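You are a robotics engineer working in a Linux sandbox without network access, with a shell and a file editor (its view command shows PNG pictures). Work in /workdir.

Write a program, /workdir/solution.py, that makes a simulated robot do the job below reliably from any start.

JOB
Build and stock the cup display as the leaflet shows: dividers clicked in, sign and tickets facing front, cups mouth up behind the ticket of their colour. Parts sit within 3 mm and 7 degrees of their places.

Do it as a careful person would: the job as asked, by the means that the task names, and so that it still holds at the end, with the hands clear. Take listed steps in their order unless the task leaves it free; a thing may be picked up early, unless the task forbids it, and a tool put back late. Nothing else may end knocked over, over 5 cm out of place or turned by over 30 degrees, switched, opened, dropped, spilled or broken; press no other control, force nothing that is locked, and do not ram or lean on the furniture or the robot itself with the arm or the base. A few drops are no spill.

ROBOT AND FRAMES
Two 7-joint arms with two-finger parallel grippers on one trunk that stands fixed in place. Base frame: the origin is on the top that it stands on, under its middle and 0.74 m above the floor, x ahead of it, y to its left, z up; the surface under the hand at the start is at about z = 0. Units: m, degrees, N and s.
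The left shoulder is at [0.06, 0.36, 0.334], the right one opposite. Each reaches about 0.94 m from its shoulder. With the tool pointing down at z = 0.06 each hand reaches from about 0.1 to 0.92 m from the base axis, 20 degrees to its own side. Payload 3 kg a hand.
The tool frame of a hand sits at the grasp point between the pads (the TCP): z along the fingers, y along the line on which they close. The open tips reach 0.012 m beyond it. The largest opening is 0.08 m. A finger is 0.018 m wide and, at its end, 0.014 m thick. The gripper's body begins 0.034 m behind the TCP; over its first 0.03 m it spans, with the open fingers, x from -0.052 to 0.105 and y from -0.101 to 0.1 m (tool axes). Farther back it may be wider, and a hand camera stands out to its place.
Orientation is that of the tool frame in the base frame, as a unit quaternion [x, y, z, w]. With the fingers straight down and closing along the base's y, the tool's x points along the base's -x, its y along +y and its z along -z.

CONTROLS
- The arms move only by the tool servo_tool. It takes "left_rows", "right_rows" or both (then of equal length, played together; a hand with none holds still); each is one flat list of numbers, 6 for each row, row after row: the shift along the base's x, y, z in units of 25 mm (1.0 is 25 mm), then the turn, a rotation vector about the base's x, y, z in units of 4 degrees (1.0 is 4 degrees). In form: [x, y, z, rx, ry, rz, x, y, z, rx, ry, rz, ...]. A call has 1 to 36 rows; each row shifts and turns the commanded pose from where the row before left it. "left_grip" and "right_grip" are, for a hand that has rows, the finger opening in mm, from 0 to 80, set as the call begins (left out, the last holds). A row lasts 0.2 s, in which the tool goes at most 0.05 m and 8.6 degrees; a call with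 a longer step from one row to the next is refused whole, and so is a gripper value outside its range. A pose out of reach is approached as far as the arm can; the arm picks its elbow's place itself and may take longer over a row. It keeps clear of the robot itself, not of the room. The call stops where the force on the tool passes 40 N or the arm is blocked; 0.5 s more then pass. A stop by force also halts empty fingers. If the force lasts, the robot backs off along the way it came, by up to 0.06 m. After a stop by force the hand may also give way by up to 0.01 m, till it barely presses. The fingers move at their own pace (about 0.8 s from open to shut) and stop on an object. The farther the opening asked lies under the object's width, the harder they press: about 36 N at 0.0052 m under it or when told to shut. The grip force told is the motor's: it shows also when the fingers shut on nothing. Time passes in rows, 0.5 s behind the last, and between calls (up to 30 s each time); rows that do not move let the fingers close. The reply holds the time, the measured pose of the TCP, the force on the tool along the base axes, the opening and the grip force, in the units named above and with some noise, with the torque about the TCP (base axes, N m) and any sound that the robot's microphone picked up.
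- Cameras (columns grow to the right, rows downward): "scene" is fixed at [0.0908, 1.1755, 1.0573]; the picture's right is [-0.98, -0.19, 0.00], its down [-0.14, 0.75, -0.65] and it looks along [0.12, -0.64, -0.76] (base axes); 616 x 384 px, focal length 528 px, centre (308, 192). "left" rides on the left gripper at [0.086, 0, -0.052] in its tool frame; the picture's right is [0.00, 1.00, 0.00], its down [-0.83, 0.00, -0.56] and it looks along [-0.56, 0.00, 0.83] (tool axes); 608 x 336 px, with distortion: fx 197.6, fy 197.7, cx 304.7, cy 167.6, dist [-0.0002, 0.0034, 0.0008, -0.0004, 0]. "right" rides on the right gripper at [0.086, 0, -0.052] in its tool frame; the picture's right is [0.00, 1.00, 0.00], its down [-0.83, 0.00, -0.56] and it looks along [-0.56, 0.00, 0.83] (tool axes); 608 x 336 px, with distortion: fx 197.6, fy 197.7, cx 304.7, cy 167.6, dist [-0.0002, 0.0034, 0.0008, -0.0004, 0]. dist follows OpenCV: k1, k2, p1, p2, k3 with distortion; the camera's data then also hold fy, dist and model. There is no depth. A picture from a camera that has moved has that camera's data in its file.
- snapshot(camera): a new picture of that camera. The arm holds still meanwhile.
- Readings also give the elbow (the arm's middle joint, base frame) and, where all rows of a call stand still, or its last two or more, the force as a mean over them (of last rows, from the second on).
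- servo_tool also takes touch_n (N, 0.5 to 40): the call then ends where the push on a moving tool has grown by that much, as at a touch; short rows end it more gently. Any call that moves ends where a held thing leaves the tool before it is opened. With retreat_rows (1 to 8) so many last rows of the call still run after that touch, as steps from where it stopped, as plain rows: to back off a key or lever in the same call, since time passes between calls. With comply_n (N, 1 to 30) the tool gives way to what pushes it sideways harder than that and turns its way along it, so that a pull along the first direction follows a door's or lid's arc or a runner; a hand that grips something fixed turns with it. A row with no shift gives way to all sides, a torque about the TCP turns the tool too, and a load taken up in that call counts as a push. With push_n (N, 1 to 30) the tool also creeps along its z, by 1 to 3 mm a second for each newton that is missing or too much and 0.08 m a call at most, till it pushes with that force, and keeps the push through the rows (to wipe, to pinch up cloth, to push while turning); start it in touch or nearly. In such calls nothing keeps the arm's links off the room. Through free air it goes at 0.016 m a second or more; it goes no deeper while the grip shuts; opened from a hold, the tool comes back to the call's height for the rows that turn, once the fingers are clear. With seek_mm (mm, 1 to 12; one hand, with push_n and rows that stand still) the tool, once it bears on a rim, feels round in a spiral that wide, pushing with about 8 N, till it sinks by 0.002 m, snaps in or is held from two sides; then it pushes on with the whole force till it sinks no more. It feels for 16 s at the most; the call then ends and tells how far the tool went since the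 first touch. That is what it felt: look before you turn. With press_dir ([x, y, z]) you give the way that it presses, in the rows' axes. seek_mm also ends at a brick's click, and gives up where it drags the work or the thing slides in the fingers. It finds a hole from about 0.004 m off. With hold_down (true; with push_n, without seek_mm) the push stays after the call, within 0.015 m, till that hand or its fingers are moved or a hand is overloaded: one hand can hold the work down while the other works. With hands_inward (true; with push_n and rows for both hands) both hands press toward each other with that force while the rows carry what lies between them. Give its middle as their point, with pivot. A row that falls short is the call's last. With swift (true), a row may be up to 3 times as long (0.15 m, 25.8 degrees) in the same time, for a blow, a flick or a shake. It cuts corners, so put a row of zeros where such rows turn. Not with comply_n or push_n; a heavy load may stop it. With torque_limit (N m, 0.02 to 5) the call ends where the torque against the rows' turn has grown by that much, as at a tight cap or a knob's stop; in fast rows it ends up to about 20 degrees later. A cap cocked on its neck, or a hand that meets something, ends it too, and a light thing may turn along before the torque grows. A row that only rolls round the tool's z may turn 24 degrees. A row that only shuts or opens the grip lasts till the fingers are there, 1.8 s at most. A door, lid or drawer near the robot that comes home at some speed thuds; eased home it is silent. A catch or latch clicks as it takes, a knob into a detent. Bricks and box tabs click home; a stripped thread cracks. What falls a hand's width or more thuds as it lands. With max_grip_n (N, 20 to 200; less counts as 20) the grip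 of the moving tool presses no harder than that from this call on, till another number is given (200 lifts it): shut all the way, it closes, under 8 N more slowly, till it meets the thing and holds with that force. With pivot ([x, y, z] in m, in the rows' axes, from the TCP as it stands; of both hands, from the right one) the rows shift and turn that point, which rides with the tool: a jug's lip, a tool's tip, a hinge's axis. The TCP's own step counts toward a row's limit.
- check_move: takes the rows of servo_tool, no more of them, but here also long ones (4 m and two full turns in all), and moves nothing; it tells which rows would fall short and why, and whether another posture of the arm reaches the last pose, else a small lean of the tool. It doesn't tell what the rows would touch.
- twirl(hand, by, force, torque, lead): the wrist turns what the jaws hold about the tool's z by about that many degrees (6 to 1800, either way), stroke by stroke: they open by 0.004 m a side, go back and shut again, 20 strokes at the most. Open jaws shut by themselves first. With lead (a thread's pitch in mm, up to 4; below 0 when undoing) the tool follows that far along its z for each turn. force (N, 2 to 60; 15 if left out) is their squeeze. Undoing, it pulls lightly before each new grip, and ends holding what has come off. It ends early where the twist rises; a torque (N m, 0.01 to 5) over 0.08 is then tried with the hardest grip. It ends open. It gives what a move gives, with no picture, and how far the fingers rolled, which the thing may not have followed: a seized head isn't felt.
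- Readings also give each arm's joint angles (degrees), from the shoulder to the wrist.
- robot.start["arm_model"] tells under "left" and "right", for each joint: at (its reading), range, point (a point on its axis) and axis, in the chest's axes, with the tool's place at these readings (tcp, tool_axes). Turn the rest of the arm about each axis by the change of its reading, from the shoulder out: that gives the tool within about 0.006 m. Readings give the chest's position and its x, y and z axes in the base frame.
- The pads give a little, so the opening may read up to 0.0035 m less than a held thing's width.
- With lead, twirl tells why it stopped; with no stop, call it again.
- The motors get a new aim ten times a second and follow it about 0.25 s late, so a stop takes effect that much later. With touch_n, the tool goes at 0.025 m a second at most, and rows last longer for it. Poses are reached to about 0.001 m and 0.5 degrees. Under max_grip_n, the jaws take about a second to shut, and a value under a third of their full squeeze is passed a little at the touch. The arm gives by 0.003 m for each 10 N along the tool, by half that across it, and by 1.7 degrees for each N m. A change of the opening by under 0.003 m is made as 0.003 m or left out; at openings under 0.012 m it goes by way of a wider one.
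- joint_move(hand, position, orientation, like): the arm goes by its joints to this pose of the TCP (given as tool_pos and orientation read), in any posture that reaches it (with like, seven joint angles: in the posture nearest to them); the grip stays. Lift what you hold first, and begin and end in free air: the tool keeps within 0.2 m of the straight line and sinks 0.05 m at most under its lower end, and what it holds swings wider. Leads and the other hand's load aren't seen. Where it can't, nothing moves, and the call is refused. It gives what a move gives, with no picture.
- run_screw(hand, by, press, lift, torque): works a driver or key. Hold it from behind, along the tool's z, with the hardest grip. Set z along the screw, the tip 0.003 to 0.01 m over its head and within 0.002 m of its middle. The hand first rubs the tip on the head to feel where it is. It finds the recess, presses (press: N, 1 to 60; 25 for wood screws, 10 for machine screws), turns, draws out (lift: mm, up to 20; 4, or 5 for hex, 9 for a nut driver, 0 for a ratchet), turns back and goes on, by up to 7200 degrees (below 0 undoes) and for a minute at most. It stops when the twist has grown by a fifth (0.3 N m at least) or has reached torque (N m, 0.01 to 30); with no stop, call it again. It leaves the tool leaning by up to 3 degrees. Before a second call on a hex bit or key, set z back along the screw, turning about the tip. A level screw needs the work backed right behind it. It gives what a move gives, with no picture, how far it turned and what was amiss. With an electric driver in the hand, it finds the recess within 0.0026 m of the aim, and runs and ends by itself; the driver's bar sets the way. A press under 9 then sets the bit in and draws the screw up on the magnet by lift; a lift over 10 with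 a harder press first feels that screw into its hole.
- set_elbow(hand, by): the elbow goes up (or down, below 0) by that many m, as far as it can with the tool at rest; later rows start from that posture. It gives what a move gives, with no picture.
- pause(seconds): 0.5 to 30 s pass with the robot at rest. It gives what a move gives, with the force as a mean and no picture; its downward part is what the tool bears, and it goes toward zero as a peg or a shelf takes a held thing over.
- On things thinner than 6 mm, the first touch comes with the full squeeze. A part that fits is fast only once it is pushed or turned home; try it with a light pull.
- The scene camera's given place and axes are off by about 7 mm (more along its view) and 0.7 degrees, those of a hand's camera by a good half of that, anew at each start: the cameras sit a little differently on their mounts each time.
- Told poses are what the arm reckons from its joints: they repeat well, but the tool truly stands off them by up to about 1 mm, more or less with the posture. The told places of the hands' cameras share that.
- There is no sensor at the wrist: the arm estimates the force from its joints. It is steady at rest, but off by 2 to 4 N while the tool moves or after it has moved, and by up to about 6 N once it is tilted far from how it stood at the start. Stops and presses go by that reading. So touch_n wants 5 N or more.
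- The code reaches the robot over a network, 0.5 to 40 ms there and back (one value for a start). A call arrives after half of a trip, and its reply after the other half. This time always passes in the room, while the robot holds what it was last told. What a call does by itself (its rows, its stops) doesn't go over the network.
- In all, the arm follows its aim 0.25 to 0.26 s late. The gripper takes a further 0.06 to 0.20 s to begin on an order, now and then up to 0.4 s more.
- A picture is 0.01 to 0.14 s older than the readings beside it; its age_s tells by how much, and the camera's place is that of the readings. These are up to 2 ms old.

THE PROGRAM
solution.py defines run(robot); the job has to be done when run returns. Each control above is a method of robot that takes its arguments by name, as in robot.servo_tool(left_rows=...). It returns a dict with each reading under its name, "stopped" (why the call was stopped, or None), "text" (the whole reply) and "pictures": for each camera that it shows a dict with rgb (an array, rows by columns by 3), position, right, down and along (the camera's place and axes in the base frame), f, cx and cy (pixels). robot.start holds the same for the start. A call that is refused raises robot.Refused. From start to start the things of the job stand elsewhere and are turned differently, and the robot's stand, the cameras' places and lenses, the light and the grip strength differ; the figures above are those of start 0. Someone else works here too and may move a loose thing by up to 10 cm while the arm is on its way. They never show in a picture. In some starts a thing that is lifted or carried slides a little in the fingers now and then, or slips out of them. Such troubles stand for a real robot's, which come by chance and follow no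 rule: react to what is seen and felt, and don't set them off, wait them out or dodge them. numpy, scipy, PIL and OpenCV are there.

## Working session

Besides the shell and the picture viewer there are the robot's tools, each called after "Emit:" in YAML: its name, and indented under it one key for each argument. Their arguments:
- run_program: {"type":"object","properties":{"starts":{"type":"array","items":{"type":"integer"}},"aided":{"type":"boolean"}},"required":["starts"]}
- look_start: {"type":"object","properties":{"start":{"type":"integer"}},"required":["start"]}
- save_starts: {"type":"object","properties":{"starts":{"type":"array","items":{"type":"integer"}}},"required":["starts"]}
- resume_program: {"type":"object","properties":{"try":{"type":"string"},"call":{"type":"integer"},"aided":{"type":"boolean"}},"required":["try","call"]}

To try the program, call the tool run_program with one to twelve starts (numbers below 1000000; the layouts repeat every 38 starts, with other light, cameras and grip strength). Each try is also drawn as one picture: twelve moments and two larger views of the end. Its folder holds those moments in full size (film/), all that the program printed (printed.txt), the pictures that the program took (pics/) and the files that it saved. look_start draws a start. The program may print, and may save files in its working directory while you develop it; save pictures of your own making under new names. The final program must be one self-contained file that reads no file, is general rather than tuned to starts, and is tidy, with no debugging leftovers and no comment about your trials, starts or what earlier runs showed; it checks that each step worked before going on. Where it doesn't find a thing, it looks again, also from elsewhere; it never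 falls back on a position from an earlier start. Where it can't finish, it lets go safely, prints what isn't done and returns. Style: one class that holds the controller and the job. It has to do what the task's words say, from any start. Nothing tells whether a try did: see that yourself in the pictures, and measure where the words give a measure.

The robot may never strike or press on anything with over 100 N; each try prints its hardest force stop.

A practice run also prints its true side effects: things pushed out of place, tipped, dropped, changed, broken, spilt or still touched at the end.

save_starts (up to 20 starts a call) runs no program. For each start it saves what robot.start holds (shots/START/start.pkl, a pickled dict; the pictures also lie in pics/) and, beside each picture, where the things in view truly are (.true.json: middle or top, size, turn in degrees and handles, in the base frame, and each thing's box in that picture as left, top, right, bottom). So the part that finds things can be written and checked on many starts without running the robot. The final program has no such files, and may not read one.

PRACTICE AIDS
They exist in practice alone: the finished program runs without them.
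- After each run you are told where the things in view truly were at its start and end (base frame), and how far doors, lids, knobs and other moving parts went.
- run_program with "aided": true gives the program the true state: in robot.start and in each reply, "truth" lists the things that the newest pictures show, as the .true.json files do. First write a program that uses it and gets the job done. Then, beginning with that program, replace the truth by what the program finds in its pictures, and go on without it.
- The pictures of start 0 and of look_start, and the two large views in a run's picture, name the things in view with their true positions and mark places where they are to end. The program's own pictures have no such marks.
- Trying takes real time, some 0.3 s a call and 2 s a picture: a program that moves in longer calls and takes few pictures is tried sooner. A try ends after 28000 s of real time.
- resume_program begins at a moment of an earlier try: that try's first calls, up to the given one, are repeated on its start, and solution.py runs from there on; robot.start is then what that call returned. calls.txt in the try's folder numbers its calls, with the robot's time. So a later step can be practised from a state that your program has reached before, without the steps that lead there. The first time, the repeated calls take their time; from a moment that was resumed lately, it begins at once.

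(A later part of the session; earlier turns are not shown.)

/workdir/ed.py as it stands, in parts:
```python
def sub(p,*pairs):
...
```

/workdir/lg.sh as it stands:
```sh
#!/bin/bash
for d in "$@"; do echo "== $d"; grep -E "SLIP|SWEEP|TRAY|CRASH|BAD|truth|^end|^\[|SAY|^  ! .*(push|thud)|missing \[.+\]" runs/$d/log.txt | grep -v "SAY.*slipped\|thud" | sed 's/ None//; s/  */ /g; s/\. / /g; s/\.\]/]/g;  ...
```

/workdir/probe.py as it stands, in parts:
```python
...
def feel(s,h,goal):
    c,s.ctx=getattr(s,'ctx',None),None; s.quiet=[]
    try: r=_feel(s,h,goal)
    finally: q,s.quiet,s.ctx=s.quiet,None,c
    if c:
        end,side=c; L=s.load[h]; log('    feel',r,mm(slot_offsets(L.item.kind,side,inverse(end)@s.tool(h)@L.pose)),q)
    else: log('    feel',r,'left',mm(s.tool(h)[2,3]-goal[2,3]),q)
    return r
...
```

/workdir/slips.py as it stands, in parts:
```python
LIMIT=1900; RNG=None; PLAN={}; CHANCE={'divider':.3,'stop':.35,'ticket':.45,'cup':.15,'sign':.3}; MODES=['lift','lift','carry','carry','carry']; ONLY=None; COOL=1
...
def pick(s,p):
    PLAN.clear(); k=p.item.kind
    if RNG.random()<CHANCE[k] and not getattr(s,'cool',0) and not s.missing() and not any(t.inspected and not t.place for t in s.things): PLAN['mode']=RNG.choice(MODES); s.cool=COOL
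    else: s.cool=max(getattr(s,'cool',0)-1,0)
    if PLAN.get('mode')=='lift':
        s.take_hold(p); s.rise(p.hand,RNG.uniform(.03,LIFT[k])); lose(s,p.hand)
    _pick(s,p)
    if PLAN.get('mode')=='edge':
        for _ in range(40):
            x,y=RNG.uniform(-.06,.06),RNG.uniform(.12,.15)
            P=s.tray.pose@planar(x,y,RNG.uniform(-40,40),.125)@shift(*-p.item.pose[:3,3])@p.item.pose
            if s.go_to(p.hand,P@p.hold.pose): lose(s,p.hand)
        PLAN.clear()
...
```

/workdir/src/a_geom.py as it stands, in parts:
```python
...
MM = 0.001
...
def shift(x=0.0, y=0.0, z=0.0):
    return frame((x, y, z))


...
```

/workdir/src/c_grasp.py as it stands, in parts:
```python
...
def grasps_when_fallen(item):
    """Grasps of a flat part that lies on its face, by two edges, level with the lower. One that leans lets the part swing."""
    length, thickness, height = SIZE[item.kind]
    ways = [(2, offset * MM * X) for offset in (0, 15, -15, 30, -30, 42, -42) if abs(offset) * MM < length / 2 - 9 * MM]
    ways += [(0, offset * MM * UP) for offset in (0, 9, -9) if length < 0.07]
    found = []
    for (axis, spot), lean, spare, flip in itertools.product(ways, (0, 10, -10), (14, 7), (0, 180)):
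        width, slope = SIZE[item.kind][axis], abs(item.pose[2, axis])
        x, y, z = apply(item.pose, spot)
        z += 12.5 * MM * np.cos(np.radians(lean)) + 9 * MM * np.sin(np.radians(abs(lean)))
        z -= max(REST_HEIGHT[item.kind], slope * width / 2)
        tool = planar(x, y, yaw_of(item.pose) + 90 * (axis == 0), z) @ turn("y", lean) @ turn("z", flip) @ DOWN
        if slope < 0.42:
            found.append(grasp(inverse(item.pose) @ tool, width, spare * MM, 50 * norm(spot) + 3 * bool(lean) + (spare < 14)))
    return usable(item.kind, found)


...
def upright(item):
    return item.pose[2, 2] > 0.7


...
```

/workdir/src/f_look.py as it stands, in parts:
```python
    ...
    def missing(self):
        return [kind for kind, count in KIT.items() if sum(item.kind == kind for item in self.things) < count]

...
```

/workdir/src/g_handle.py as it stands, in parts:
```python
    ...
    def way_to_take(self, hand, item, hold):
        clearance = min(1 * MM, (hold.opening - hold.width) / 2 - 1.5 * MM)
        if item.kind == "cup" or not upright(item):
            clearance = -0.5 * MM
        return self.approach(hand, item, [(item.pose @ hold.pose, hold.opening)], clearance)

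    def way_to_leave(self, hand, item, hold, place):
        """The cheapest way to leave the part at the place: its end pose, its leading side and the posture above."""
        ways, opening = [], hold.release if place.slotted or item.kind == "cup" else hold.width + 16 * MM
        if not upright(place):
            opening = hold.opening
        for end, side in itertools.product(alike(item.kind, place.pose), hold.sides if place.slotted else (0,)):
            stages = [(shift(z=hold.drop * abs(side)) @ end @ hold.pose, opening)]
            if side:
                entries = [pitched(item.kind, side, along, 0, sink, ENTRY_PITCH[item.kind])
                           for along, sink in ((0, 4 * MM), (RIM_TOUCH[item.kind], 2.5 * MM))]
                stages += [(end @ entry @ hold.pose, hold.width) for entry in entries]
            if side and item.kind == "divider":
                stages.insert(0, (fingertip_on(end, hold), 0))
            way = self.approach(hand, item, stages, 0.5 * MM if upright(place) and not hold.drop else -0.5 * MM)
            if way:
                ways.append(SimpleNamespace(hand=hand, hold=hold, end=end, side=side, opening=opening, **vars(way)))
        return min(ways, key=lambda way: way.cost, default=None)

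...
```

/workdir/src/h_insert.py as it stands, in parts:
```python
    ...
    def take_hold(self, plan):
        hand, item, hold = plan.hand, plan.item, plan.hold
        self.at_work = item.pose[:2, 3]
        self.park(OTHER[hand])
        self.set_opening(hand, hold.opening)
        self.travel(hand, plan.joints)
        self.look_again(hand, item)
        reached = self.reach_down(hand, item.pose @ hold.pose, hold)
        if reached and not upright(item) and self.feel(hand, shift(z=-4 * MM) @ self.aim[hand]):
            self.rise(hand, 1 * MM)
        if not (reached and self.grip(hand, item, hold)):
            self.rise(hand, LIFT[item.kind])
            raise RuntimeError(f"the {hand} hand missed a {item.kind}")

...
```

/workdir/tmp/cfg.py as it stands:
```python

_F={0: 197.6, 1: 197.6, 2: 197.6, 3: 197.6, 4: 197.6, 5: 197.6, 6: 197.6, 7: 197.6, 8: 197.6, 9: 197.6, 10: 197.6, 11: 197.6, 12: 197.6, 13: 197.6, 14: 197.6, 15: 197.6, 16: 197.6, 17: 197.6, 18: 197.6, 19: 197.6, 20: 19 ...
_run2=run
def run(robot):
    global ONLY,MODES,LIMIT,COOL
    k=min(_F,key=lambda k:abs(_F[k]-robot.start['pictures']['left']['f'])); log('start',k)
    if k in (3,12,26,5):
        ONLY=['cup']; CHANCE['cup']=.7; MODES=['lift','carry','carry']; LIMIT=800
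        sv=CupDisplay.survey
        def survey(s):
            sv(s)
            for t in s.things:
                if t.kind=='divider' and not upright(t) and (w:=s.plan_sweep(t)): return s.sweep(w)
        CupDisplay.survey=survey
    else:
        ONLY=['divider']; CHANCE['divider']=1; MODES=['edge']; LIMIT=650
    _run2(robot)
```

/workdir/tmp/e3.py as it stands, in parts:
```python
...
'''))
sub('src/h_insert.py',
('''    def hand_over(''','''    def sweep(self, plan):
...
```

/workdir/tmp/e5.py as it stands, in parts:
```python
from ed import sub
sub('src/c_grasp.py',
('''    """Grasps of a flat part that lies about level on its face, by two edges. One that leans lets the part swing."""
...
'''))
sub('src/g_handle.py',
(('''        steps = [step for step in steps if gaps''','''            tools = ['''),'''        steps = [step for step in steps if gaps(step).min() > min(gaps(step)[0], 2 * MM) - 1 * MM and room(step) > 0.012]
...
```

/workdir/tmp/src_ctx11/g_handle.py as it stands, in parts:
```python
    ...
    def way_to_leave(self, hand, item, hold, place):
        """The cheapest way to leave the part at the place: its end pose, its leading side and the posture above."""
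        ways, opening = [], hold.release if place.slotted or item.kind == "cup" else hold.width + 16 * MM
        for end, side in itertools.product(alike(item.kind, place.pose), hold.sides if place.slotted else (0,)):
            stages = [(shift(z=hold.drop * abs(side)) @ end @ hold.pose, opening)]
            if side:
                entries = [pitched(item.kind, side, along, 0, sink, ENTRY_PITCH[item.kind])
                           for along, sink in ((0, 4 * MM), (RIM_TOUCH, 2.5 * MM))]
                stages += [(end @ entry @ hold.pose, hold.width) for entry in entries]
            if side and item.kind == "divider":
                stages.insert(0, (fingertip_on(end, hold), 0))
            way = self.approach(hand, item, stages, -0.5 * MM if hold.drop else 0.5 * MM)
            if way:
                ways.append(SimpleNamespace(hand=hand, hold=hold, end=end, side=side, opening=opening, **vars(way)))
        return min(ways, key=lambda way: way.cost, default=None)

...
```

Emit:
run_program:
  starts: [3,12,26,5,7,19,32]
  aided: true

```text
start 3: the program ran to its end; ended at 616 s after 419 calls; force stops 0; side effects: none; picture: runs/054_start3/film.png
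truly, at the start (base frame, m): front stop middle [0.215, -0.101, 0.03], turned -127.0 degrees; red price ticket middle [0.136, -0.127, 0.023], turned -127.0 degrees; small red cup middle [0.35, -0.14, 0.03], turned -90.0 degrees; small red cup middle [0.521, -0.243, 0.03], turned -93.0 degrees; front stop middle [0.174, -0.156, 0.03], turned -127.0 degrees; yellow price ticket middle [0.095, -0.182, 0.023], turned -127.0 degrees; small yellow cup middle [0.302, -0.263, 0.03], turned -83.0 degrees; small yellow cup middle [0.452, -0.024, 0.03], turned -112.0 degrees; front stop middle [0.134, -0.211, 0.03], turned -127.0 degrees; green price ticket middle [0.176, -0.073, 0.023], turned -127.0 degrees; small green cup middle [0.348, -0.052, 0.03], turned -43.0 degrees; small green cup middle [0.446, -0.13, 0.03], turned -92.0 degrees; header sign middle [0.454, 0.43, 0.08], turned -74.0 degrees; lane divider middle [0.262, 0.294, 0.004], turned -88.0 degrees; lane divider middle [0.275, 0.359, 0.023], turned -90.0 degrees; lane divider middle [0.298, 0.389, 0.023], turned -92.0 degrees
truly, at the end (base frame, m): front stop middle [0.215, -0.101, 0.03], turned -127.0 degrees; red price ticket middle [0.136, -0.127, 0.023], turned -127.0 degrees; small red cup middle [0.35, -0.14, 0.03], turned -90.0 degrees; small red cup middle [0.521, -0.243, 0.03], turned -93.0 degrees; front stop middle [0.174, -0.156, 0.03], turned -127.0 degrees; yellow price ticket middle [0.095, -0.182, 0.023], turned -127.0 degrees; small yellow cup middle [0.302, -0.263, 0.03], turned -83.0 degrees; small yellow cup middle [0.452, -0.024, 0.03], turned -112.0 degrees; front stop middle [0.134, -0.211, 0.03], turned -127.0 degrees; green price ticket middle [0.176, -0.073, 0.023], turned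 -127.0 degrees; small green cup middle [0.348, -0.052, 0.03], turned -43.0 degrees; small green cup middle [0.446, -0.13, 0.03], turned -92.0 degrees; header sign middle [0.454, 0.43, 0.08], turned -74.0 degrees; lane divider middle [0.303, 0.235, 0.029], turned -90.0 degrees; lane divider middle [0.303, 0.025, 0.029], turned -90.0 degrees; lane divider middle [0.303, 0.095, 0.029], turned -90.0 degrees

start 12: the program ran to its end; ended at 643 s after 447 calls; force stops 0; side effects: none; picture: runs/054_start12/film.png
truly, at the start (base frame, m): front stop middle [0.246, -0.172, 0.03], turned -95.0 degrees; red price ticket middle [0.192, -0.235, 0.023], turned -95.0 degrees; small red cup middle [0.314, -0.24, 0.03], turned -93.0 degrees; small red cup middle [0.458, -0.336, 0.03], turned -138.0 degrees; front stop middle [0.239, -0.24, 0.03], turned -95.0 degrees; yellow price ticket middle [0.185, -0.303, 0.023], turned -95.0 degrees; small yellow cup middle [0.36, -0.331, 0.03], turned -72.0 degrees; small yellow cup middle [0.45, -0.099, 0.03], turned -88.0 degrees; front stop middle [0.233, -0.307, 0.03], turned -95.0 degrees; green price ticket middle [0.198, -0.167, 0.023], turned -95.0 degrees; small green cup middle [0.337, -0.15, 0.03], turned -38.0 degrees; small green cup middle [0.436, -0.225, 0.03], turned -86.0 degrees; header sign middle [0.426, 0.32, 0.08], turned -101.0 degrees; lane divider middle [0.258, 0.202, 0.023], turned -65.0 degrees; lane divider middle [0.275, 0.258, 0.023], turned -90.0 degrees; lane divider middle [0.292, 0.297, 0.004], turned -85.0 degrees
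truly, at the end (base frame, m): front stop middle [0.246, -0.172, 0.03], turned -95.0 degrees; red price ticket middle [0.192, -0.235, 0.023], turned -95.0 degrees; small red cup middle [0.314, -0.24, 0.03], turned -93.0 degrees; small red cup middle [0.458, -0.336, 0.03], turned -138.0 degrees; front stop middle [0.239, -0.24, 0.03], turned -95.0 degrees; yellow price ticket middle [0.185, -0.303, 0.023], turned -95.0 degrees; small yellow cup middle [0.36, -0.331, 0.03], turned -72.0 degrees; small yellow cup middle [0.45, -0.099, 0.03], turned -88.0 degrees; front stop middle [0.233, -0.307, 0.03], turned -95.0 degrees; green price ticket middle [0.198, -0.167, 0.023], turned -95.0 degrees; small green cup middle [0.337, -0.15, 0.03], turned -38.0 degrees; small green cup middle [0.436, -0.225, 0.03], turned -86.0 degrees; header sign middle [0.426, 0.32, 0.08], turned -101.0 degrees; lane divider middle [0.302, -0.075, 0.029], turned -90.0 degrees; lane divider middle [0.302, -0.005, 0.029], turned -90.0 degrees; lane divider middle [0.302, 0.065, 0.029], turned -90.0 degrees

start 26: the program ran to its end; ended at 698 s after 417 calls; force stops 0; side effects: none; picture: runs/054_start26/film.png
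truly, at the start (base frame, m): front stop middle [0.153, 0.146, 0.03], turned -73.0 degrees; red price ticket middle [0.127, 0.067, 0.023], turned -73.0 degrees; small red cup middle [0.35, 0.06, 0.03], turned -90.0 degrees; small red cup middle [0.551, 0.031, 0.03], turned -138.0 degrees; front stop middle [0.173, 0.081, 0.03], turned -73.0 degrees; yellow price ticket middle [0.146, 0.002, 0.023], turned -73.0 degrees; small yellow cup middle [0.308, -0.07, 0.03], turned -26.0 degrees; small yellow cup middle [0.463, 0.152, 0.03], turned -97.0 degrees; front stop middle [0.192, 0.016, 0.03], turned -73.0 degrees; green price ticket middle [0.107, 0.132, 0.023], turned -73.0 degrees; small green cup middle [0.35, 0.148, 0.03], turned -40.0 degrees; small green cup middle [0.434, 0.032, 0.03], turned -74.0 degrees; header sign middle [0.461, 0.483, 0.08], turned -90.0 degrees; lane divider middle [0.282, 0.507, 0.023], turned -83.0 degrees; lane divider middle [0.241, 0.57, 0.023], turned -90.0 degrees; lane divider middle [0.229, 0.613, 0.023], turned -95.0 degrees
truly, at the end (base frame, m): front stop middle [0.153, 0.146, 0.03], turned -73.0 degrees; red price ticket middle [0.127, 0.067, 0.023], turned -73.0 degrees; small red cup middle [0.551, 0.031, 0.03], turned -138.0 degrees; front stop middle [0.173, 0.081, 0.03], turned -73.0 degrees; yellow price ticket middle [0.146, 0.002, 0.023], turned -73.0 degrees; small yellow cup middle [0.308, -0.07, 0.03], turned -26.0 degrees; small yellow cup middle [0.463, 0.152, 0.03], turned -97.0 degrees; front stop middle [0.192, 0.016, 0.03], turned -73.0 degrees; green price ticket middle [0.107, 0.132, 0.023], turned -73.0 degrees; header sign middle [0.461, 0.483, 0.08], turned -90.0 degrees; lane divider middle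 [0.302, 0.365, 0.029], turned -90.0 degrees; lane divider middle [0.302, 0.295, 0.029], turned -90.0 degrees; lane divider middle [0.302, 0.225, 0.029], turned -90.0 degrees; lane divider middle [0.302, 0.51, 0.026], turned 0.0 degrees; display shelf middle [0.295, 0.33, 0.009], turned -90.0 degrees; header holder middle [0.463, 0.483, 0.009], turned -90.0 degrees

start 5: the program ran to its end; ended at 475 s after 330 calls; force stops 0; side effects: none; picture: runs/054_start5/film.png
truly, at the start (base frame, m): front stop middle [0.194, -0.091, 0.03], turned -94.0 degrees; red price ticket middle [0.142, -0.156, 0.023], turned -94.0 degrees; small red cup middle [0.35, -0.14, 0.03], turned -90.0 degrees; small red cup middle [0.441, -0.258, 0.03], turned -81.0 degrees; front stop middle [0.19, -0.159, 0.03], turned -94.0 degrees; yellow price ticket middle [0.138, -0.224, 0.023], turned -94.0 degrees; small yellow cup middle [0.345, -0.269, 0.03], turned -48.0 degrees; small yellow cup middle [0.457, -0.015, 0.03], turned 94.0 degrees; front stop middle [0.186, -0.227, 0.03], turned -94.0 degrees; green price ticket middle [0.146, -0.088, 0.023], turned -94.0 degrees; small green cup middle [0.35, -0.052, 0.03], turned -40.0 degrees; small green cup middle [0.524, -0.126, 0.03], turned -95.0 degrees; header sign middle [0.406, 0.435, 0.08], turned -91.0 degrees; lane divider middle [0.291, 0.3, 0.023], turned -79.0 degrees; lane divider middle [0.271, 0.359, 0.023], turned -98.0 degrees; lane divider middle [0.253, 0.406, 0.023], turned -82.0 degrees
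truly, at the end (base frame, m): front stop middle [0.194, -0.091, 0.03], turned -94.0 degrees; red price ticket middle [0.142, -0.156, 0.023], turned -94.0 degrees; small red cup middle [0.35, -0.14, 0.03], turned -90.0 degrees; small red cup middle [0.441, -0.258, 0.03], turned -81.0 degrees; front stop middle [0.19, -0.159, 0.03], turned -94.0 degrees; yellow price ticket middle [0.138, -0.224, 0.023], turned -94.0 degrees; small yellow cup middle [0.345, -0.269, 0.03], turned -48.0 degrees; small yellow cup middle [0.457, -0.015, 0.03], turned 94.0 degrees; front stop middle [0.186, -0.227, 0.03], turned -94.0 degrees; green price ticket middle [0.146, -0.088, 0.023], turned -94.0 degrees; small green cup middle [0.35, -0.052, 0.03], turned -40.0 degrees; small green cup middle [0.524, -0.126, 0.03], turned -95.0 degrees; header sign middle [0.406, 0.435, 0.08], turned -91.0 degrees; lane divider middle [0.302, 0.235, 0.029], turned -90.0 degrees; lane divider middle [0.302, 0.025, 0.029], turned -90.0 degrees; lane divider middle [0.302, 0.165, 0.029], turned -90.0 degrees

start 7: the program ran to its end; ended at 742 s after 487 calls; force stops 0; side effects: none; picture: runs/054_start7/film.png
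truly, at the start (base frame, m): front stop middle [0.248, -0.174, 0.03], turned -102.0 degrees; red price ticket middle [0.187, -0.23, 0.023], turned -102.0 degrees; small red cup middle [0.325, -0.231, 0.03], turned -77.0 degrees; small red cup middle [0.544, -0.242, 0.03], turned -82.0 degrees; front stop middle [0.234, -0.24, 0.03], turned -102.0 degrees; small yellow cup middle [0.434, -0.336, 0.03], turned -41.0 degrees; small yellow cup middle [0.478, -0.124, 0.03], turned 60.0 degrees; front stop middle [0.219, -0.307, 0.03], turned -102.0 degrees; green price ticket middle [0.201, -0.164, 0.023], turned -102.0 degrees; small green cup middle [0.36, -0.136, 0.03], turned 93.0 degrees; small green cup middle [0.44, -0.242, 0.03], turned -88.0 degrees; header sign middle [0.466, 0.223, 0.08], turned -98.0 degrees; lane divider middle [0.221, 0.195, 0.023], turned -78.0 degrees; lane divider middle [0.306, 0.262, 0.023], turned -95.0 degrees; lane divider middle [0.246, 0.316, 0.023], turned -86.0 degrees; lane divider middle [0.228, 0.375, 0.023], turned -97.0 degrees
truly, at the end (base frame, m): front stop middle [0.248, -0.174, 0.03], turned -102.0 degrees; small red cup middle [0.325, -0.231, 0.03], turned -77.0 degrees; small red cup middle [0.544, -0.242, 0.03], turned -82.0 degrees; small yellow cup middle [0.434, -0.336, 0.03], turned -41.0 degrees; small yellow cup middle [0.478, -0.124, 0.03], turned 60.0 degrees; small green cup middle [0.36, -0.136, 0.03], turned 93.0 degrees; small green cup middle [0.44, -0.242, 0.03], turned -88.0 degrees; header sign middle [0.466, 0.223, 0.08], turned -98.0 degrees; lane divider middle [0.215, 0.223, 0.004], turned 103.0 degrees; lane divider middle [0.306, 0.238, 0.01], turned -101.0 degrees; lane divider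 middle [0.289, 0.182, 0.014], turned -106.0 degrees; lane divider middle [0.302, -0.075, 0.029], turned -90.0 degrees; display shelf middle [0.295, 0.03, 0.009], turned -90.0 degrees; header holder middle [0.468, 0.223, 0.009], turned -98.0 degrees; cup display leaflet middle [0.658, 0.114, 0.133], turned -96.0 degrees; ticket holder block middle [0.21, -0.235, 0.009], turned -102.0 degrees

start 19: the program ran to its end; ended at 541 s after 365 calls; force stops 0; side effects: none; picture: runs/054_start19/film.png
truly, at the start (base frame, m): front stop middle [0.248, -0.078, 0.03], turned -118.0 degrees; red price ticket middle [0.174, -0.116, 0.023], turned -118.0 degrees; small red cup middle [0.356, -0.142, 0.03], turned -94.0 degrees; small red cup middle [0.451, -0.233, 0.03], turned -133.0 degrees; front stop middle [0.216, -0.138, 0.03], turned -118.0 degrees; yellow price ticket middle [0.142, -0.176, 0.023], turned -118.0 degrees; small yellow cup middle [0.354, -0.232, 0.03], turned -74.0 degrees; small yellow cup middle [0.448, 0.009, 0.03], turned -95.0 degrees; front stop middle [0.185, -0.198, 0.03], turned -118.0 degrees; green price ticket middle [0.206, -0.056, 0.023], turned -118.0 degrees; small green cup middle [0.35, -0.052, 0.03], turned -40.0 degrees; small green cup middle [0.448, -0.112, 0.03], turned -84.0 degrees; header sign middle [0.442, 0.426, 0.08], turned -81.0 degrees; lane divider middle [0.221, 0.325, 0.004], turned 87.0 degrees; lane divider middle [0.268, 0.372, 0.023], turned -91.0 degrees; lane divider middle [0.256, 0.416, 0.023], turned -95.0 degrees
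truly, at the end (base frame, m): front stop middle [0.248, -0.078, 0.03], turned -118.0 degrees; red price ticket middle [0.174, -0.116, 0.023], turned -118.0 degrees; small red cup middle [0.356, -0.142, 0.03], turned -94.0 degrees; small red cup middle [0.451, -0.233, 0.03], turned -133.0 degrees; front stop middle [0.216, -0.138, 0.03], turned -118.0 degrees; yellow price ticket middle [0.142, -0.176, 0.023], turned -118.0 degrees; small yellow cup middle [0.354, -0.232, 0.03], turned -74.0 degrees; small yellow cup middle [0.448, 0.009, 0.03], turned -95.0 degrees; front stop middle [0.185, -0.198, 0.03], turned -118.0 degrees; green price ticket middle [0.206, -0.056, 0.023], turned -118.0 degrees; small green cup middle [0.35, -0.052, 0.03], turned -40.0 degrees; small green cup middle [0.448, -0.112, 0.03], turned -84.0 degrees; header sign middle [0.442, 0.426, 0.08], turned -81.0 degrees; lane divider middle [0.302, 0.165, 0.029], turned -90.0 degrees; lane divider middle [0.302, 0.235, 0.029], turned -90.0 degrees; lane divider middle [0.303, 0.025, 0.029], turned -90.0 degrees

start 32: the program ran to its end; ended at 501 s after 343 calls; force stops 1, the hardest at 40 N; side effects: none; picture: runs/054_start32/film.png
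truly, at the start (base frame, m): front stop middle [0.156, 0.069, 0.03], turned -89.0 degrees; red price ticket middle [0.109, 0.0, 0.023], turned -89.0 degrees; small red cup middle [0.311, -0.041, 0.03], turned -83.0 degrees; small red cup middle [0.455, -0.15, 0.03], turned -146.0 degrees; front stop middle [0.157, 0.001, 0.03], turned -89.0 degrees; yellow price ticket middle [0.111, -0.068, 0.023], turned -89.0 degrees; small yellow cup middle [0.354, -0.169, 0.03], turned -85.0 degrees; small yellow cup middle [0.466, 0.091, 0.03], turned -81.0 degrees; green price ticket middle [0.108, 0.068, 0.023], turned -89.0 degrees; small green cup middle [0.35, 0.048, 0.03], turned -40.0 degrees; small green cup middle [0.444, -0.006, 0.03], turned -69.0 degrees; header sign middle [0.455, 0.491, 0.08], turned -97.0 degrees; lane divider middle [0.251, 0.406, 0.023], turned -84.0 degrees; lane divider middle [0.216, 0.449, 0.023], turned -97.0 degrees; lane divider middle [0.294, 0.516, 0.004], turned 84.0 degrees; lane divider middle [0.24, 0.572, 0.023], turned -91.0 degrees
truly, at the end (base frame, m): front stop middle [0.156, 0.069, 0.03], turned -89.0 degrees; red price ticket middle [0.109, 0.0, 0.023], turned -89.0 degrees; small red cup middle [0.311, -0.041, 0.03], turned -83.0 degrees; small red cup middle [0.455, -0.15, 0.03], turned -146.0 degrees; front stop middle [0.157, 0.001, 0.03], turned -89.0 degrees; yellow price ticket middle [0.111, -0.068, 0.023], turned -89.0 degrees; small yellow cup middle [0.354, -0.169, 0.03], turned -85.0 degrees; small yellow cup middle [0.466, 0.091, 0.03], turned -81.0 degrees; front stop middle [0.159, -0.067, 0.03], turned -89.0 degrees; green price ticket middle [0.108, 0.068, 0.023], turned -89.0 degrees; small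 green cup middle [0.35, 0.048, 0.03], turned -40.0 degrees; small green cup middle [0.444, -0.006, 0.03], turned -69.0 degrees; header sign middle [0.455, 0.491, 0.08], turned -97.0 degrees; lane divider middle [0.302, 0.195, 0.029], turned -90.0 degrees; lane divider middle [0.302, 0.265, 0.029], turned -90.0 degrees; lane divider middle [0.302, 0.335, 0.029], turned -90.0 degrees
```

```bash
cd /workdir; W=100 ./lg.sh 054_start{3,12,26,5,7,19,32} | grep -v "SAY Not done\|^\[.*w4 lean.* op[0-9]* to \[[^]]*\] side-*1 c.*$" | cut -c1-120; grep -h -A3 SWEEP runs/054*/log.txt | cut -c1-220; grep -B6 -A3 "passed\|40 N" runs/054_start32/log.txt | cut -c1-200 | head -20
```

```text
== 054_start3
 SLIP divider edge [256.1 276.9 125.3]
 truth divider [255 269 29] (-105.0, 6) off 36.2 now 1.4
 the divider jams in its slot.
[505s 635r] divider [262.4 294.2] r w46 lean96 at[0,-8,0] op53 -> w4 lean24 at[40,0,14] op78 to [301
end 616.4 773 placed 4
== 054_start12
 SLIP divider edge [273 161.1 125.5]
 truth divider [293 155 10] (-158.0, 94) off 104.3 now 1.2
[210s 268r] divider [293.3 153.9] r w46 lean96 at[0,8,0] op60 -> w4 lean24 at[40,0,21] op34 to [301.
[356s 434r] divider [291.8 296.5] r w46 lean96 at[0,-8,0] op60 -> w4 lean24 at[40,0,14] op78 to [302
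[440s 530r] divider [212.7 375.7] r w46 lean96 at[-30,-8,0] op60 -> w4 lean0 at[40,0,21] op62 to [30
 SLIP divider edge [254.6 158.9 125.1]
[508s 610r] divider [299.5 197.9] r w46 lean99 at[0,8,-1] op60 -> w4 lean24 at[-40,0,14] op62 to [30
end 643.4 777 placed 4
== 054_start26
 SLIP divider edge [323.1 460.7 125.1]
 truth divider [277 533 8] (-75.0, 85) off 30.7 now 1.1
[331s 441r] divider [277 533.1] l w46 lean84 at[-42,-9,1] op60 -> w4 lean36 at[40,0,14] op62 to [271
 placed divider [1.8,-0.9,3.0] y-0 t3 fit [0 0 0] share 0.40 True BAD
[468s 669r] divider [322.1 506.2] l w46 lean78 at[-42,-7,1] op60 -> w4 lean36 at[40,0,14] op78 to [3
 a divider does not show where it was.
[546s 767r] divider [322.5 496.7] l w46 lean96 at[0,-8,0] op60 -> w4 lean36 at[-40,0,21] op78 to [30
 the left hand missed a divider.
[619s 836r] divider [322.4 496.7] l w46 lean96 at[15,-8,0] op60 -> w4 lean36 at[-40,0,14] op34 to [3
CRASH Traceback (most recent call last):
SystemExit: ['stopped', 'text', 'taken', 'truth', 'pictures']
end 698.0 909 placed 3
== 054_start5
 SLIP divider edge [306.8 254.8 124.9]
 truth divider [290 282 13] (20.0, 88) off 79.3 now 0.7
[367s 439r] divider [290 282.6] r w46 lean86 at[-15,-8,0] op60 -> w4 lean12 at[25,0,21] op78 to [301
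end 474.6 550 placed 4
== 054_start7
 SLIP divider edge [285.1 150.1 125.3]
 truth divider [215 223 4] (103.0, 96) off 34.9 now 0.4
 truth divider [289 182 14] (-107.0, 76) off 69.3 now 1.0
 truth divider [306 239 10] (-98.0, 78) off 26.1 now 1.3
 truth divider [370 259 12] (-99.0, 73) off 64.2 now 0.8
[360s 425r] SWEEP divider [370.1 258.4 11.5] [-0.16 -0.94 0.31] right [-25 43.3 0 ]
 truth divider [345 303 4] (80.0, 96) off 51.7 now 1.3
[521s 588r] divider [345.9 302.1] r w46 lean96 at[0,8,0] op60 -> w4 lean24 at[-40,0,14] op78 to [302
[624s 732r] divider [215 222.6] r w46 lean96 at[-15,-8,0] op60 -> w4 lean36 at[40,0,14] op34 to [302
 the right hand missed a divider.
CRASH Traceback (most recent call last):
SystemExit: ['stopped', 'text', 'taken', 'truth', 'pictures']
end 742.3 837 placed 1
== 054_start19
 SLIP divider edge [347.9 250.2 125.1]
 truth divider [330 288 7] (88.0, 97) off 116.1 now 0.2
[332s 401r] divider [220.3 326.5] r w46 lean96 at[0,-8,0] op60 -> w4 lean24 at[40,0,14] op78 to [301
[420s 495r] divider [330 288.2] r w46 lean97 at[29,-8,-1] op60 -> w4 lean0 at[-40,0,14] op34 to [301
end 541.2 638 placed 4
== 054_start32
 SLIP divider edge [259.6 372 125.3]
[380s 462r] divider [294.2 516.1] l w46 lean96 at[-15,-8,0] op60 -> w4 lean12 at[40,0,21] op34 to [3
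end 501.1 599 placed 4
[360s 425r] SWEEP divider [370.1 258.4  11.5] [-0.16 -0.94  0.31] right [-25.   43.3   0. ]
    feel True left 9.4 [(-0.2, 4)]
  ! r [346.1 312.6  24.2] e [0. 0. 0.] [0. 0. 0.] F [ 1 -1  9] w 0.0  
  RECOVER 392s Setback: a divider slipped out of the right hand.  [('r', array([344.1, 312.3,  89.3]), np.float64(0.0))]
```

```bash
cd /workdir && grep -n "  ! " runs/054_start32/log.txt | cut -c1-250 | head -5; grep -n -B1 -A1 "press" runs/054_start32/log.txt | tail -9 | cut -c1-120; echo; grep -B9 "jams" runs/054_start3/log.txt | cut -c1-150 | head -12; echo; sed -n '/^\[331s/,$p' runs/054_start26/log.txt | cut -c1-190 | head -32; echo;  sed -n '/^\[624s/,$p' runs/054_start7/log.txt | cut -c1-190 | head -5
```

```text
38-    feel True left 5.5 [(0.6, 8)]
39:    press 67.1 [-2  1 19] ['heard: snap']
40-  placed divider [-0.1,-0.1,0.0] y0 t0 fit [0. 0. 0.] share 0.51 True 
--
48-    feel True left 5.9 [(0.1, 3)]
49:    press 67.4 [-2 -2  8] 
50:    press 67.3 [-2 -2 10] 
51:    press 66.1 [-2 -7 14] ['heard: snap']
52-  placed divider [-0.2,-0.1,0.0] y0 t0 fit [0. 0. 0.] share 0.84 True 

    press 64.9 [-1 -1 12] 
    press 63.7 [ 0 -5 15] ['heard: snap']
  placed divider [0.1,-0.1,0.0] y0 t0 fit [0. 0. 0.] share 0.54 True 
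[321s 415r] divider  [295.9 466.8] l w4 lean24 at[25,0,14] op20 to [301.9 165.1] side1 c2.4
  seen divider ? share 0.64
    feel True [ 9.4 -0.   1. ] [(0.1, 8)]
    feel False [-3.   0.2  4. ] []
    along False [-0.4  0.6  4.4]
    feel True [-0.4 -0.2  2. ] [(0.3, 6)]
SAY Setback: the divider jams in its slot.
  RECOVER 375s Setback: the divider jams in its slot.  [('l', array([327.1, 165.2,  52.5]), np.float64(3.2))]

[331s 441r] divider  [277.  533.1] l w46 lean84 at[-42,-9,1] op60 -> w4 lean36 at[40,0,14] op62 to [271.9 399.8] side0 c9.4
  seen divider [2.6,2.9,-0.4] y0 t96 share 0.40
    feel False left 0.8 []
    feel True left 5.3 [(0.3, 1)]
  placed divider [1.8,-0.9,3.0] y-0 t3 fit [0. 0. 0.] share 0.40 True BAD
[403s 526r] divider  [271.9 399.8] r w4 lean0 at[25,0,14] op20 to [301.9 364.9] side1 c1.0
  seen divider [0.9,-0.3,3.0] y0 t3 share 0.52
    feel True [9.2 0.8 1.2] [(0.3, 2)]
    feel False [-3.6 -0.3  4.6] []
    along False [ 0.2 -0.3  4.5]
    feel True [-0.2 -0.  11.9] [(0.1, 2)]
    feel True left 6.7 [(0.1, 4)]
    press 66.1 [ 2 -2 10] 
    press 66.0 [ 2 -1 13] 
    press 65.0 [ 1 -8 15] ['heard: snap']
  placed divider [0.1,0.1,0.0] y-0 t0 fit [0. 0. 0.] share 0.52 True 
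[468s 669r] divider  [322.1 506.2] l w46 lean78 at[-42,-7,1] op60 -> w4 lean36 at[40,0,14] op78 to [301.7 509.9] side0 c7.8
SAY Setback: a divider does not show where it was.
  RECOVER 511s Setback: a divider does not show where it was.  [('l', array([280.3, 501.4,  90. ]), np.float64(60.1))]
      close divider 3 [322. 496.] [([322, 497, 4], 96, 0.79)]
    missing []
[546s 767r] divider  [322.5 496.7] l w46 lean96 at[0,-8,0] op60 -> w4 lean36 at[-40,0,21] op78 to [301.7 509.9] side0 c6.1
  seen divider ? share 0.86
  ! l [322.2 495.9  18. ] e [0. 0. 0.] [0. 0. 0.] F [-1  1  2] w 60.1 stopped in row 12 (left hand): the force on the tool changed by as much as was asked; the commanded pose now l 
SAY Setback: the left hand missed a divider.
  RECOVER 584s Setback: the left hand missed a divider.  [('l', array([321.5, 496.4,  92.4]), np.float64(60.1))]
  ! l [321.2 496.1 118.8] e [0. 0. 0.] [0. 0. 0.] F [ 0  0 -1] w 60.1  ['left hand out of reach, approached as far as the arm can: row 1 (row 1: joint 6, 7 at its ']
      close divider 3 [322. 496.] [([322, 497, 4], 96, 0.76)]
    missing []
[619s 836r] divider  [322.4 496.7] l w46 lean96 at[15,-8,0] op60 -> w4 lean36 at[-40,0,14] op34 to [301.7 509.9] side0 c6.3
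  seen divider ? share 0.88
    feel True left 3.7 [(0.1, 7)]

[624s 732r] divider  [215.  222.6] r w46 lean96 at[-15,-8,0] op60 -> w4 lean36 at[40,0,14] op34 to [302.1  -5.2] side1 c1.9
  seen divider [-0.2,-0.1,0.5] y0 t96 share 0.52
  ! r [200.8 219.4  21.7] e [0. 0. 0.] [0. 0. 0.] F [-2  1  4] w 59.8 stopped in row 12 (right hand): the force on the tool changed by as much as was asked; the commanded pose now  
SAY Setback: the right hand missed a divider.
  RECOVER 642s Setback: the right hand missed a divider.  [('r', array([200.7, 219.4,  96. ]), np.float64(59.8))]
```

```bash
cd /workdir && python - <<'EOF'
from ed import sub
sub('src/c_grasp.py',('z += 12.5 * MM * np.cos','z += 14.5 * MM * np.cos'))
sub('src/g_handle.py',
('''        clearance = min(1 * MM, (hold.opening - hold.width) / 2 - 1.5 * MM)
        if item.kind == "cup" or not upright(item):
            clearance = -0.5 * MM
''','''        clearance = min(1 * MM, (hold.opening - hold.width) / 2 - 1.5 * MM) if upright(item) else 1.5 * MM
        if item.kind == "cup":
            clearance = -0.5 * MM
'''),
('0.5 * MM if upright(place) and not hold.drop else -0.5 * MM)','-0.5 * MM if hold.drop else 0.5 * MM)'))
sub('src/h_insert.py',('self.feel(hand, shift(z=-4 * MM) @ self.aim[hand])','self.feel(hand, shift(z=-6 * MM) @ self.aim[hand])'))
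open('tmp/cfg.py','w').write('''
ONLY=['divider','cup']; CHANCE['cup']=.8; CHANCE['divider']=0; MODES=['lift','carry','carry']; LIMIT=1100
''')
sub('slips.py',(" and not s.missing() and not any(t.inspected and not t.place for t in s.things):",":"))
EOF
./build.sh dev.py probe.py slips.py tmp/cfg.py; python -c "import solution"; grep -h -B2 -A6 "cup slipped" runs/04[18]*/log.txt runs/050*/log.txt runs/036*/log.txt 2>/dev/null | grep "RECOVER\|truth" | cut -c1-170 | head -20
```

```text
  RECOVER 987s Setback: a cup slipped out of the right hand. stopped in row 1 (right hand): the held thing left the tool; the commanded pose is now the [('r', array([456.
    truth cup yellow [466. 148.  30.] (-90.0, 0) off 116.0 now 0.2
  RECOVER 957s Setback: a cup slipped out of the left hand. stopped (left hand): the held thing left the tool; the commanded pose is now the measured  [('l', array([ 366.
    truth cup yellow [ 357. -374.   30.] (-140.0, 0) off 121.7 now 0.5
  RECOVER 814s Setback: a cup slipped out of the right hand. stopped (right hand): the held thing left the tool; the commanded pose is now the measured [('r', array([413.
    truth cup yellow [435.  27.  30.] (-68.0, 0) off 117.4 now 0.2
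```

Emit:
run_program:
  starts: [5,7,19,22,9,14]
  aided: true

```text
start 5: the program ran to its end; ended at 1419 s after 1254 calls; force stops 0; side effects: none; picture: runs/055_start5/film.png
truly, at the start (base frame, m): front stop middle [0.194, -0.091, 0.03], turned -94.0 degrees; red price ticket middle [0.142, -0.156, 0.023], turned -94.0 degrees; small red cup middle [0.35, -0.14, 0.03], turned -90.0 degrees; small red cup middle [0.441, -0.258, 0.03], turned -81.0 degrees; front stop middle [0.19, -0.159, 0.03], turned -94.0 degrees; yellow price ticket middle [0.138, -0.224, 0.023], turned -94.0 degrees; small yellow cup middle [0.345, -0.269, 0.03], turned -48.0 degrees; small yellow cup middle [0.457, -0.015, 0.03], turned 94.0 degrees; front stop middle [0.186, -0.227, 0.03], turned -94.0 degrees; green price ticket middle [0.146, -0.088, 0.023], turned -94.0 degrees; small green cup middle [0.35, -0.052, 0.03], turned -40.0 degrees; small green cup middle [0.524, -0.126, 0.03], turned -95.0 degrees; header sign middle [0.406, 0.435, 0.08], turned -91.0 degrees; lane divider middle [0.291, 0.3, 0.023], turned -79.0 degrees; lane divider middle [0.271, 0.359, 0.023], turned -98.0 degrees; lane divider middle [0.253, 0.406, 0.023], turned -82.0 degrees
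truly, at the end (base frame, m): front stop middle [0.194, -0.091, 0.03], turned -94.0 degrees; red price ticket middle [0.142, -0.156, 0.023], turned -94.0 degrees; small red cup middle [0.362, -0.119, 0.025], turned -161.0 degrees; small red cup middle [0.267, 0.2, 0.036], turned -20.0 degrees; front stop middle [0.19, -0.159, 0.03], turned -94.0 degrees; yellow price ticket middle [0.138, -0.224, 0.023], turned -94.0 degrees; small yellow cup middle [0.337, 0.131, 0.036], turned -166.0 degrees; small yellow cup middle [0.267, 0.131, 0.036], turned 155.0 degrees; front stop middle [0.186, -0.227, 0.03], turned -94.0 degrees; green price ticket middle [0.146, -0.088, 0.023], turned -94.0 degrees; small green cup middle [0.353, -0.023, 0.025], turned -155.0 degrees; small green cup middle [0.268, 0.06, 0.036], turned 144.0 degrees; header sign middle [0.406, 0.435, 0.08], turned -91.0 degrees; lane divider middle [0.302, 0.025, 0.029], turned -90.0 degrees; lane divider middle [0.302, 0.095, 0.029], turned -90.0 degrees; lane divider middle [0.302, 0.235, 0.029], turned -90.0 degrees

start 7: the program ran to its end; ended at 1107 s after 940 calls; force stops 0; side effects: none; picture: runs/055_start7/film.png
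truly, at the start (base frame, m): front stop middle [0.248, -0.174, 0.03], turned -102.0 degrees; red price ticket middle [0.187, -0.23, 0.023], turned -102.0 degrees; small red cup middle [0.325, -0.231, 0.03], turned -77.0 degrees; small red cup middle [0.544, -0.242, 0.03], turned -82.0 degrees; front stop middle [0.234, -0.24, 0.03], turned -102.0 degrees; small yellow cup middle [0.434, -0.336, 0.03], turned -41.0 degrees; small yellow cup middle [0.478, -0.124, 0.03], turned 60.0 degrees; front stop middle [0.219, -0.307, 0.03], turned -102.0 degrees; green price ticket middle [0.201, -0.164, 0.023], turned -102.0 degrees; small green cup middle [0.36, -0.136, 0.03], turned 93.0 degrees; small green cup middle [0.44, -0.242, 0.03], turned -88.0 degrees; header sign middle [0.466, 0.223, 0.08], turned -98.0 degrees; lane divider middle [0.221, 0.195, 0.023], turned -78.0 degrees; lane divider middle [0.306, 0.262, 0.023], turned -95.0 degrees; lane divider middle [0.246, 0.316, 0.023], turned -86.0 degrees; lane divider middle [0.228, 0.375, 0.023], turned -97.0 degrees
truly, at the end (base frame, m): front stop middle [0.248, -0.174, 0.03], turned -102.0 degrees; red price ticket middle [0.187, -0.23, 0.023], turned -102.0 degrees; small red cup middle [0.331, -0.179, 0.03], turned -94.0 degrees; small red cup middle [0.267, 0.1, 0.036], turned -22.0 degrees; front stop middle [0.234, -0.24, 0.03], turned -102.0 degrees; yellow price ticket middle [0.172, -0.297, 0.023], turned -102.0 degrees; small yellow cup middle [0.401, -0.169, 0.024], turned -83.0 degrees; small yellow cup middle [0.267, 0.03, 0.036], turned -60.0 degrees; front stop middle [0.219, -0.307, 0.03], turned -102.0 degrees; green price ticket middle [0.201, -0.164, 0.023], turned -102.0 degrees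; small green cup middle [0.364, -0.131, 0.03], turned 95.0 degrees; small green cup middle [0.376, -0.258, 0.03], turned -100.0 degrees; header sign middle [0.466, 0.223, 0.08], turned -98.0 degrees; lane divider middle [0.302, 0.065, 0.029], turned -90.0 degrees; lane divider middle [0.302, -0.005, 0.029], turned -90.0 degrees; lane divider middle [0.302, -0.075, 0.029], turned -90.0 degrees

start 19: the program ran to its end; ended at 1554 s after 1419 calls; force stops 0; side effects: none; picture: runs/055_start19/film.png
truly, at the start (base frame, m): front stop middle [0.248, -0.078, 0.03], turned -118.0 degrees; red price ticket middle [0.174, -0.116, 0.023], turned -118.0 degrees; small red cup middle [0.356, -0.142, 0.03], turned -94.0 degrees; small red cup middle [0.451, -0.233, 0.03], turned -133.0 degrees; front stop middle [0.216, -0.138, 0.03], turned -118.0 degrees; yellow price ticket middle [0.142, -0.176, 0.023], turned -118.0 degrees; small yellow cup middle [0.354, -0.232, 0.03], turned -74.0 degrees; small yellow cup middle [0.448, 0.009, 0.03], turned -95.0 degrees; front stop middle [0.185, -0.198, 0.03], turned -118.0 degrees; green price ticket middle [0.206, -0.056, 0.023], turned -118.0 degrees; small green cup middle [0.35, -0.052, 0.03], turned -40.0 degrees; small green cup middle [0.448, -0.112, 0.03], turned -84.0 degrees; header sign middle [0.442, 0.426, 0.08], turned -81.0 degrees; lane divider middle [0.221, 0.325, 0.004], turned 87.0 degrees; lane divider middle [0.268, 0.372, 0.023], turned -91.0 degrees; lane divider middle [0.256, 0.416, 0.023], turned -95.0 degrees
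truly, at the end (base frame, m): front stop middle [0.248, -0.078, 0.03], turned -118.0 degrees; red price ticket middle [0.174, -0.116, 0.023], turned -118.0 degrees; small red cup middle [0.337, 0.201, 0.036], turned 144.0 degrees; small red cup middle [0.267, 0.201, 0.036], turned -73.0 degrees; front stop middle [0.216, -0.138, 0.03], turned -118.0 degrees; yellow price ticket middle [0.142, -0.176, 0.023], turned -118.0 degrees; small yellow cup middle [0.421, -0.035, 0.024], turned -150.0 degrees; small yellow cup middle [0.267, 0.13, 0.036], turned -35.0 degrees; front stop middle [0.185, -0.198, 0.03], turned -118.0 degrees; green price ticket middle [0.206, -0.056, 0.023], turned -118.0 degrees; small green cup middle [0.304, -0.025, 0.025], turned -152.0 degrees; small green cup middle [0.267, 0.06, 0.036], turned 156.0 degrees; header sign middle [0.442, 0.426, 0.08], turned -81.0 degrees; lane divider middle [0.302, 0.235, 0.029], turned -90.0 degrees; lane divider middle [0.303, 0.025, 0.029], turned -90.0 degrees; lane divider middle [0.302, 0.095, 0.029], turned -90.0 degrees

start 22: the program ran to its end; ended at 1199 s after 956 calls; force stops 0; side effects: none; picture: runs/055_start22/film.png
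truly, at the start (base frame, m): front stop middle [0.168, 0.112, 0.03], turned -75.0 degrees; red price ticket middle [0.139, 0.034, 0.023], turned -75.0 degrees; small red cup middle [0.343, 0.056, 0.03], turned -93.0 degrees; small red cup middle [0.554, 0.093, 0.03], turned -172.0 degrees; front stop middle [0.185, 0.046, 0.03], turned -75.0 degrees; yellow price ticket middle [0.157, -0.032, 0.023], turned -75.0 degrees; small yellow cup middle [0.403, -0.027, 0.03], turned -8.0 degrees; small yellow cup middle [0.455, 0.171, 0.03], turned -89.0 degrees; front stop middle [0.203, -0.019, 0.03], turned -75.0 degrees; green price ticket middle [0.121, 0.099, 0.023], turned -75.0 degrees; small green cup middle [0.357, 0.145, 0.03], turned -41.0 degrees; small green cup middle [0.448, 0.057, 0.03], turned -4.0 degrees; header sign middle [0.438, 0.634, 0.08], turned -80.0 degrees; lane divider middle [0.284, 0.497, 0.023], turned -82.0 degrees; lane divider middle [0.287, 0.555, 0.023], turned -87.0 degrees; lane divider middle [0.198, 0.618, 0.023], turned -96.0 degrees
truly, at the end (base frame, m): front stop middle [0.168, 0.112, 0.03], turned -75.0 degrees; red price ticket middle [0.139, 0.034, 0.023], turned -75.0 degrees; small red cup middle [0.297, 0.183, 0.025], turned -71.0 degrees; small red cup middle [0.266, 0.399, 0.036], turned 9.0 degrees; front stop middle [0.185, 0.046, 0.03], turned -75.0 degrees; yellow price ticket middle [0.157, -0.032, 0.023], turned -75.0 degrees; small yellow cup middle [0.266, 0.33, 0.036], turned -131.0 degrees; small yellow cup middle [0.266, 0.33, 0.058], turned 120.0 degrees; front stop middle [0.203, -0.019, 0.03], turned -75.0 degrees; green price ticket middle [0.121, 0.099, 0.023], turned -75.0 degrees; small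 green cup middle [0.356, 0.14, 0.03], turned -41.0 degrees; small green cup middle [0.267, 0.26, 0.036], turned 83.0 degrees; header sign middle [0.438, 0.634, 0.08], turned -80.0 degrees; lane divider middle [0.302, 0.435, 0.029], turned -90.0 degrees; lane divider middle [0.302, 0.295, 0.029], turned -90.0 degrees; lane divider middle [0.302, 0.365, 0.029], turned -90.0 degrees

start 9: the program ran to its end; ended at 1058 s after 781 calls; force stops 0; side effects: none; picture: runs/055_start9/film.png
truly, at the start (base frame, m): front stop middle [0.175, -0.052, 0.03], turned -59.0 degrees; red price ticket middle [0.169, -0.135, 0.023], turned -59.0 degrees; small red cup middle [0.365, -0.141, 0.03], turned -87.0 degrees; small red cup middle [0.544, -0.174, 0.03], turned -143.0 degrees; front stop middle [0.21, -0.11, 0.03], turned -59.0 degrees; yellow price ticket middle [0.204, -0.193, 0.023], turned -59.0 degrees; small yellow cup middle [0.341, -0.231, 0.03], turned -71.0 degrees; small yellow cup middle [0.464, -0.045, 0.03], turned -105.0 degrees; front stop middle [0.245, -0.169, 0.03], turned -59.0 degrees; green price ticket middle [0.134, -0.077, 0.023], turned -59.0 degrees; small green cup middle [0.35, -0.052, 0.03], turned -40.0 degrees; small green cup middle [0.446, -0.146, 0.03], turned -86.0 degrees; header sign middle [0.435, 0.44, 0.08], turned -105.0 degrees; lane divider middle [0.272, 0.294, 0.023], turned -82.0 degrees; lane divider middle [0.26, 0.352, 0.023], turned -99.0 degrees; lane divider middle [0.275, 0.41, 0.023], turned -93.0 degrees
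truly, at the end (base frame, m): front stop middle [0.175, -0.052, 0.03], turned -59.0 degrees; red price ticket middle [0.169, -0.135, 0.023], turned -59.0 degrees; small red cup middle [0.337, 0.201, 0.036], turned 136.0 degrees; small red cup middle [0.268, 0.2, 0.036], turned -83.0 degrees; front stop middle [0.21, -0.11, 0.03], turned -59.0 degrees; yellow price ticket middle [0.204, -0.193, 0.023], turned -59.0 degrees; small yellow cup middle [0.267, 0.13, 0.036], turned 19.0 degrees; small yellow cup middle [0.338, 0.131, 0.036], turned -128.0 degrees; front stop middle [0.245, -0.169, 0.03], turned -59.0 degrees; green price ticket middle [0.134, -0.077, 0.023], turned -59.0 degrees; small green cup middle [0.267, 0.06, 0.036], turned -1.0 degrees; small green cup middle [0.337, 0.059, 0.036], turned 157.0 degrees; header sign middle [0.435, 0.44, 0.08], turned -105.0 degrees; lane divider middle [0.302, 0.025, 0.029], turned -90.0 degrees; lane divider middle [0.302, 0.095, 0.029], turned -90.0 degrees; lane divider middle [0.302, 0.165, 0.029], turned -90.0 degrees

start 14: the program ran to its end; ended at 1174 s after 1031 calls; force stops 0; side effects: none; picture: runs/055_start14/film.png
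truly, at the start (base frame, m): front stop middle [0.192, -0.055, 0.03], turned -97.0 degrees; red price ticket middle [0.136, -0.117, 0.023], turned -97.0 degrees; small red cup middle [0.35, -0.14, 0.03], turned -90.0 degrees; small red cup middle [0.452, -0.254, 0.03], turned -106.0 degrees; front stop middle [0.184, -0.123, 0.03], turned -97.0 degrees; yellow price ticket middle [0.128, -0.184, 0.023], turned -97.0 degrees; small yellow cup middle [0.335, -0.25, 0.03], turned -92.0 degrees; small yellow cup middle [0.475, -0.035, 0.03], turned 148.0 degrees; front stop middle [0.176, -0.19, 0.03], turned -97.0 degrees; green price ticket middle [0.145, -0.049, 0.023], turned -97.0 degrees; small green cup middle [0.35, -0.052, 0.03], turned -40.0 degrees; small green cup middle [0.45, -0.157, 0.03], turned -68.0 degrees; header sign middle [0.512, 0.379, 0.08], turned -80.0 degrees; lane divider middle [0.277, 0.311, 0.023], turned -106.0 degrees; lane divider middle [0.317, 0.377, 0.023], turned -89.0 degrees; lane divider middle [0.31, 0.418, 0.023], turned -85.0 degrees
truly, at the end (base frame, m): front stop middle [0.192, -0.055, 0.03], turned -97.0 degrees; red price ticket middle [0.136, -0.117, 0.023], turned -97.0 degrees; small red cup middle [0.413, -0.111, 0.024], turned -95.0 degrees; small red cup middle [0.267, 0.201, 0.036], turned -46.0 degrees; front stop middle [0.184, -0.123, 0.03], turned -97.0 degrees; yellow price ticket middle [0.128, -0.184, 0.023], turned -97.0 degrees; small yellow cup middle [0.337, 0.129, 0.036], turned 147.0 degrees; small yellow cup middle [0.266, 0.129, 0.036], turned -151.0 degrees; front stop middle [0.176, -0.19, 0.03], turned -97.0 degrees; green price ticket middle [0.145, -0.049, 0.023], turned -97.0 degrees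; small green cup middle [0.267, 0.06, 0.036], turned 17.0 degrees; small green cup middle [0.451, -0.158, 0.03], turned -68.0 degrees; header sign middle [0.512, 0.379, 0.08], turned -80.0 degrees; lane divider middle [0.302, 0.025, 0.029], turned -90.0 degrees; lane divider middle [0.302, 0.165, 0.029], turned -90.0 degrees; lane divider middle [0.302, 0.235, 0.029], turned -90.0 degrees
```

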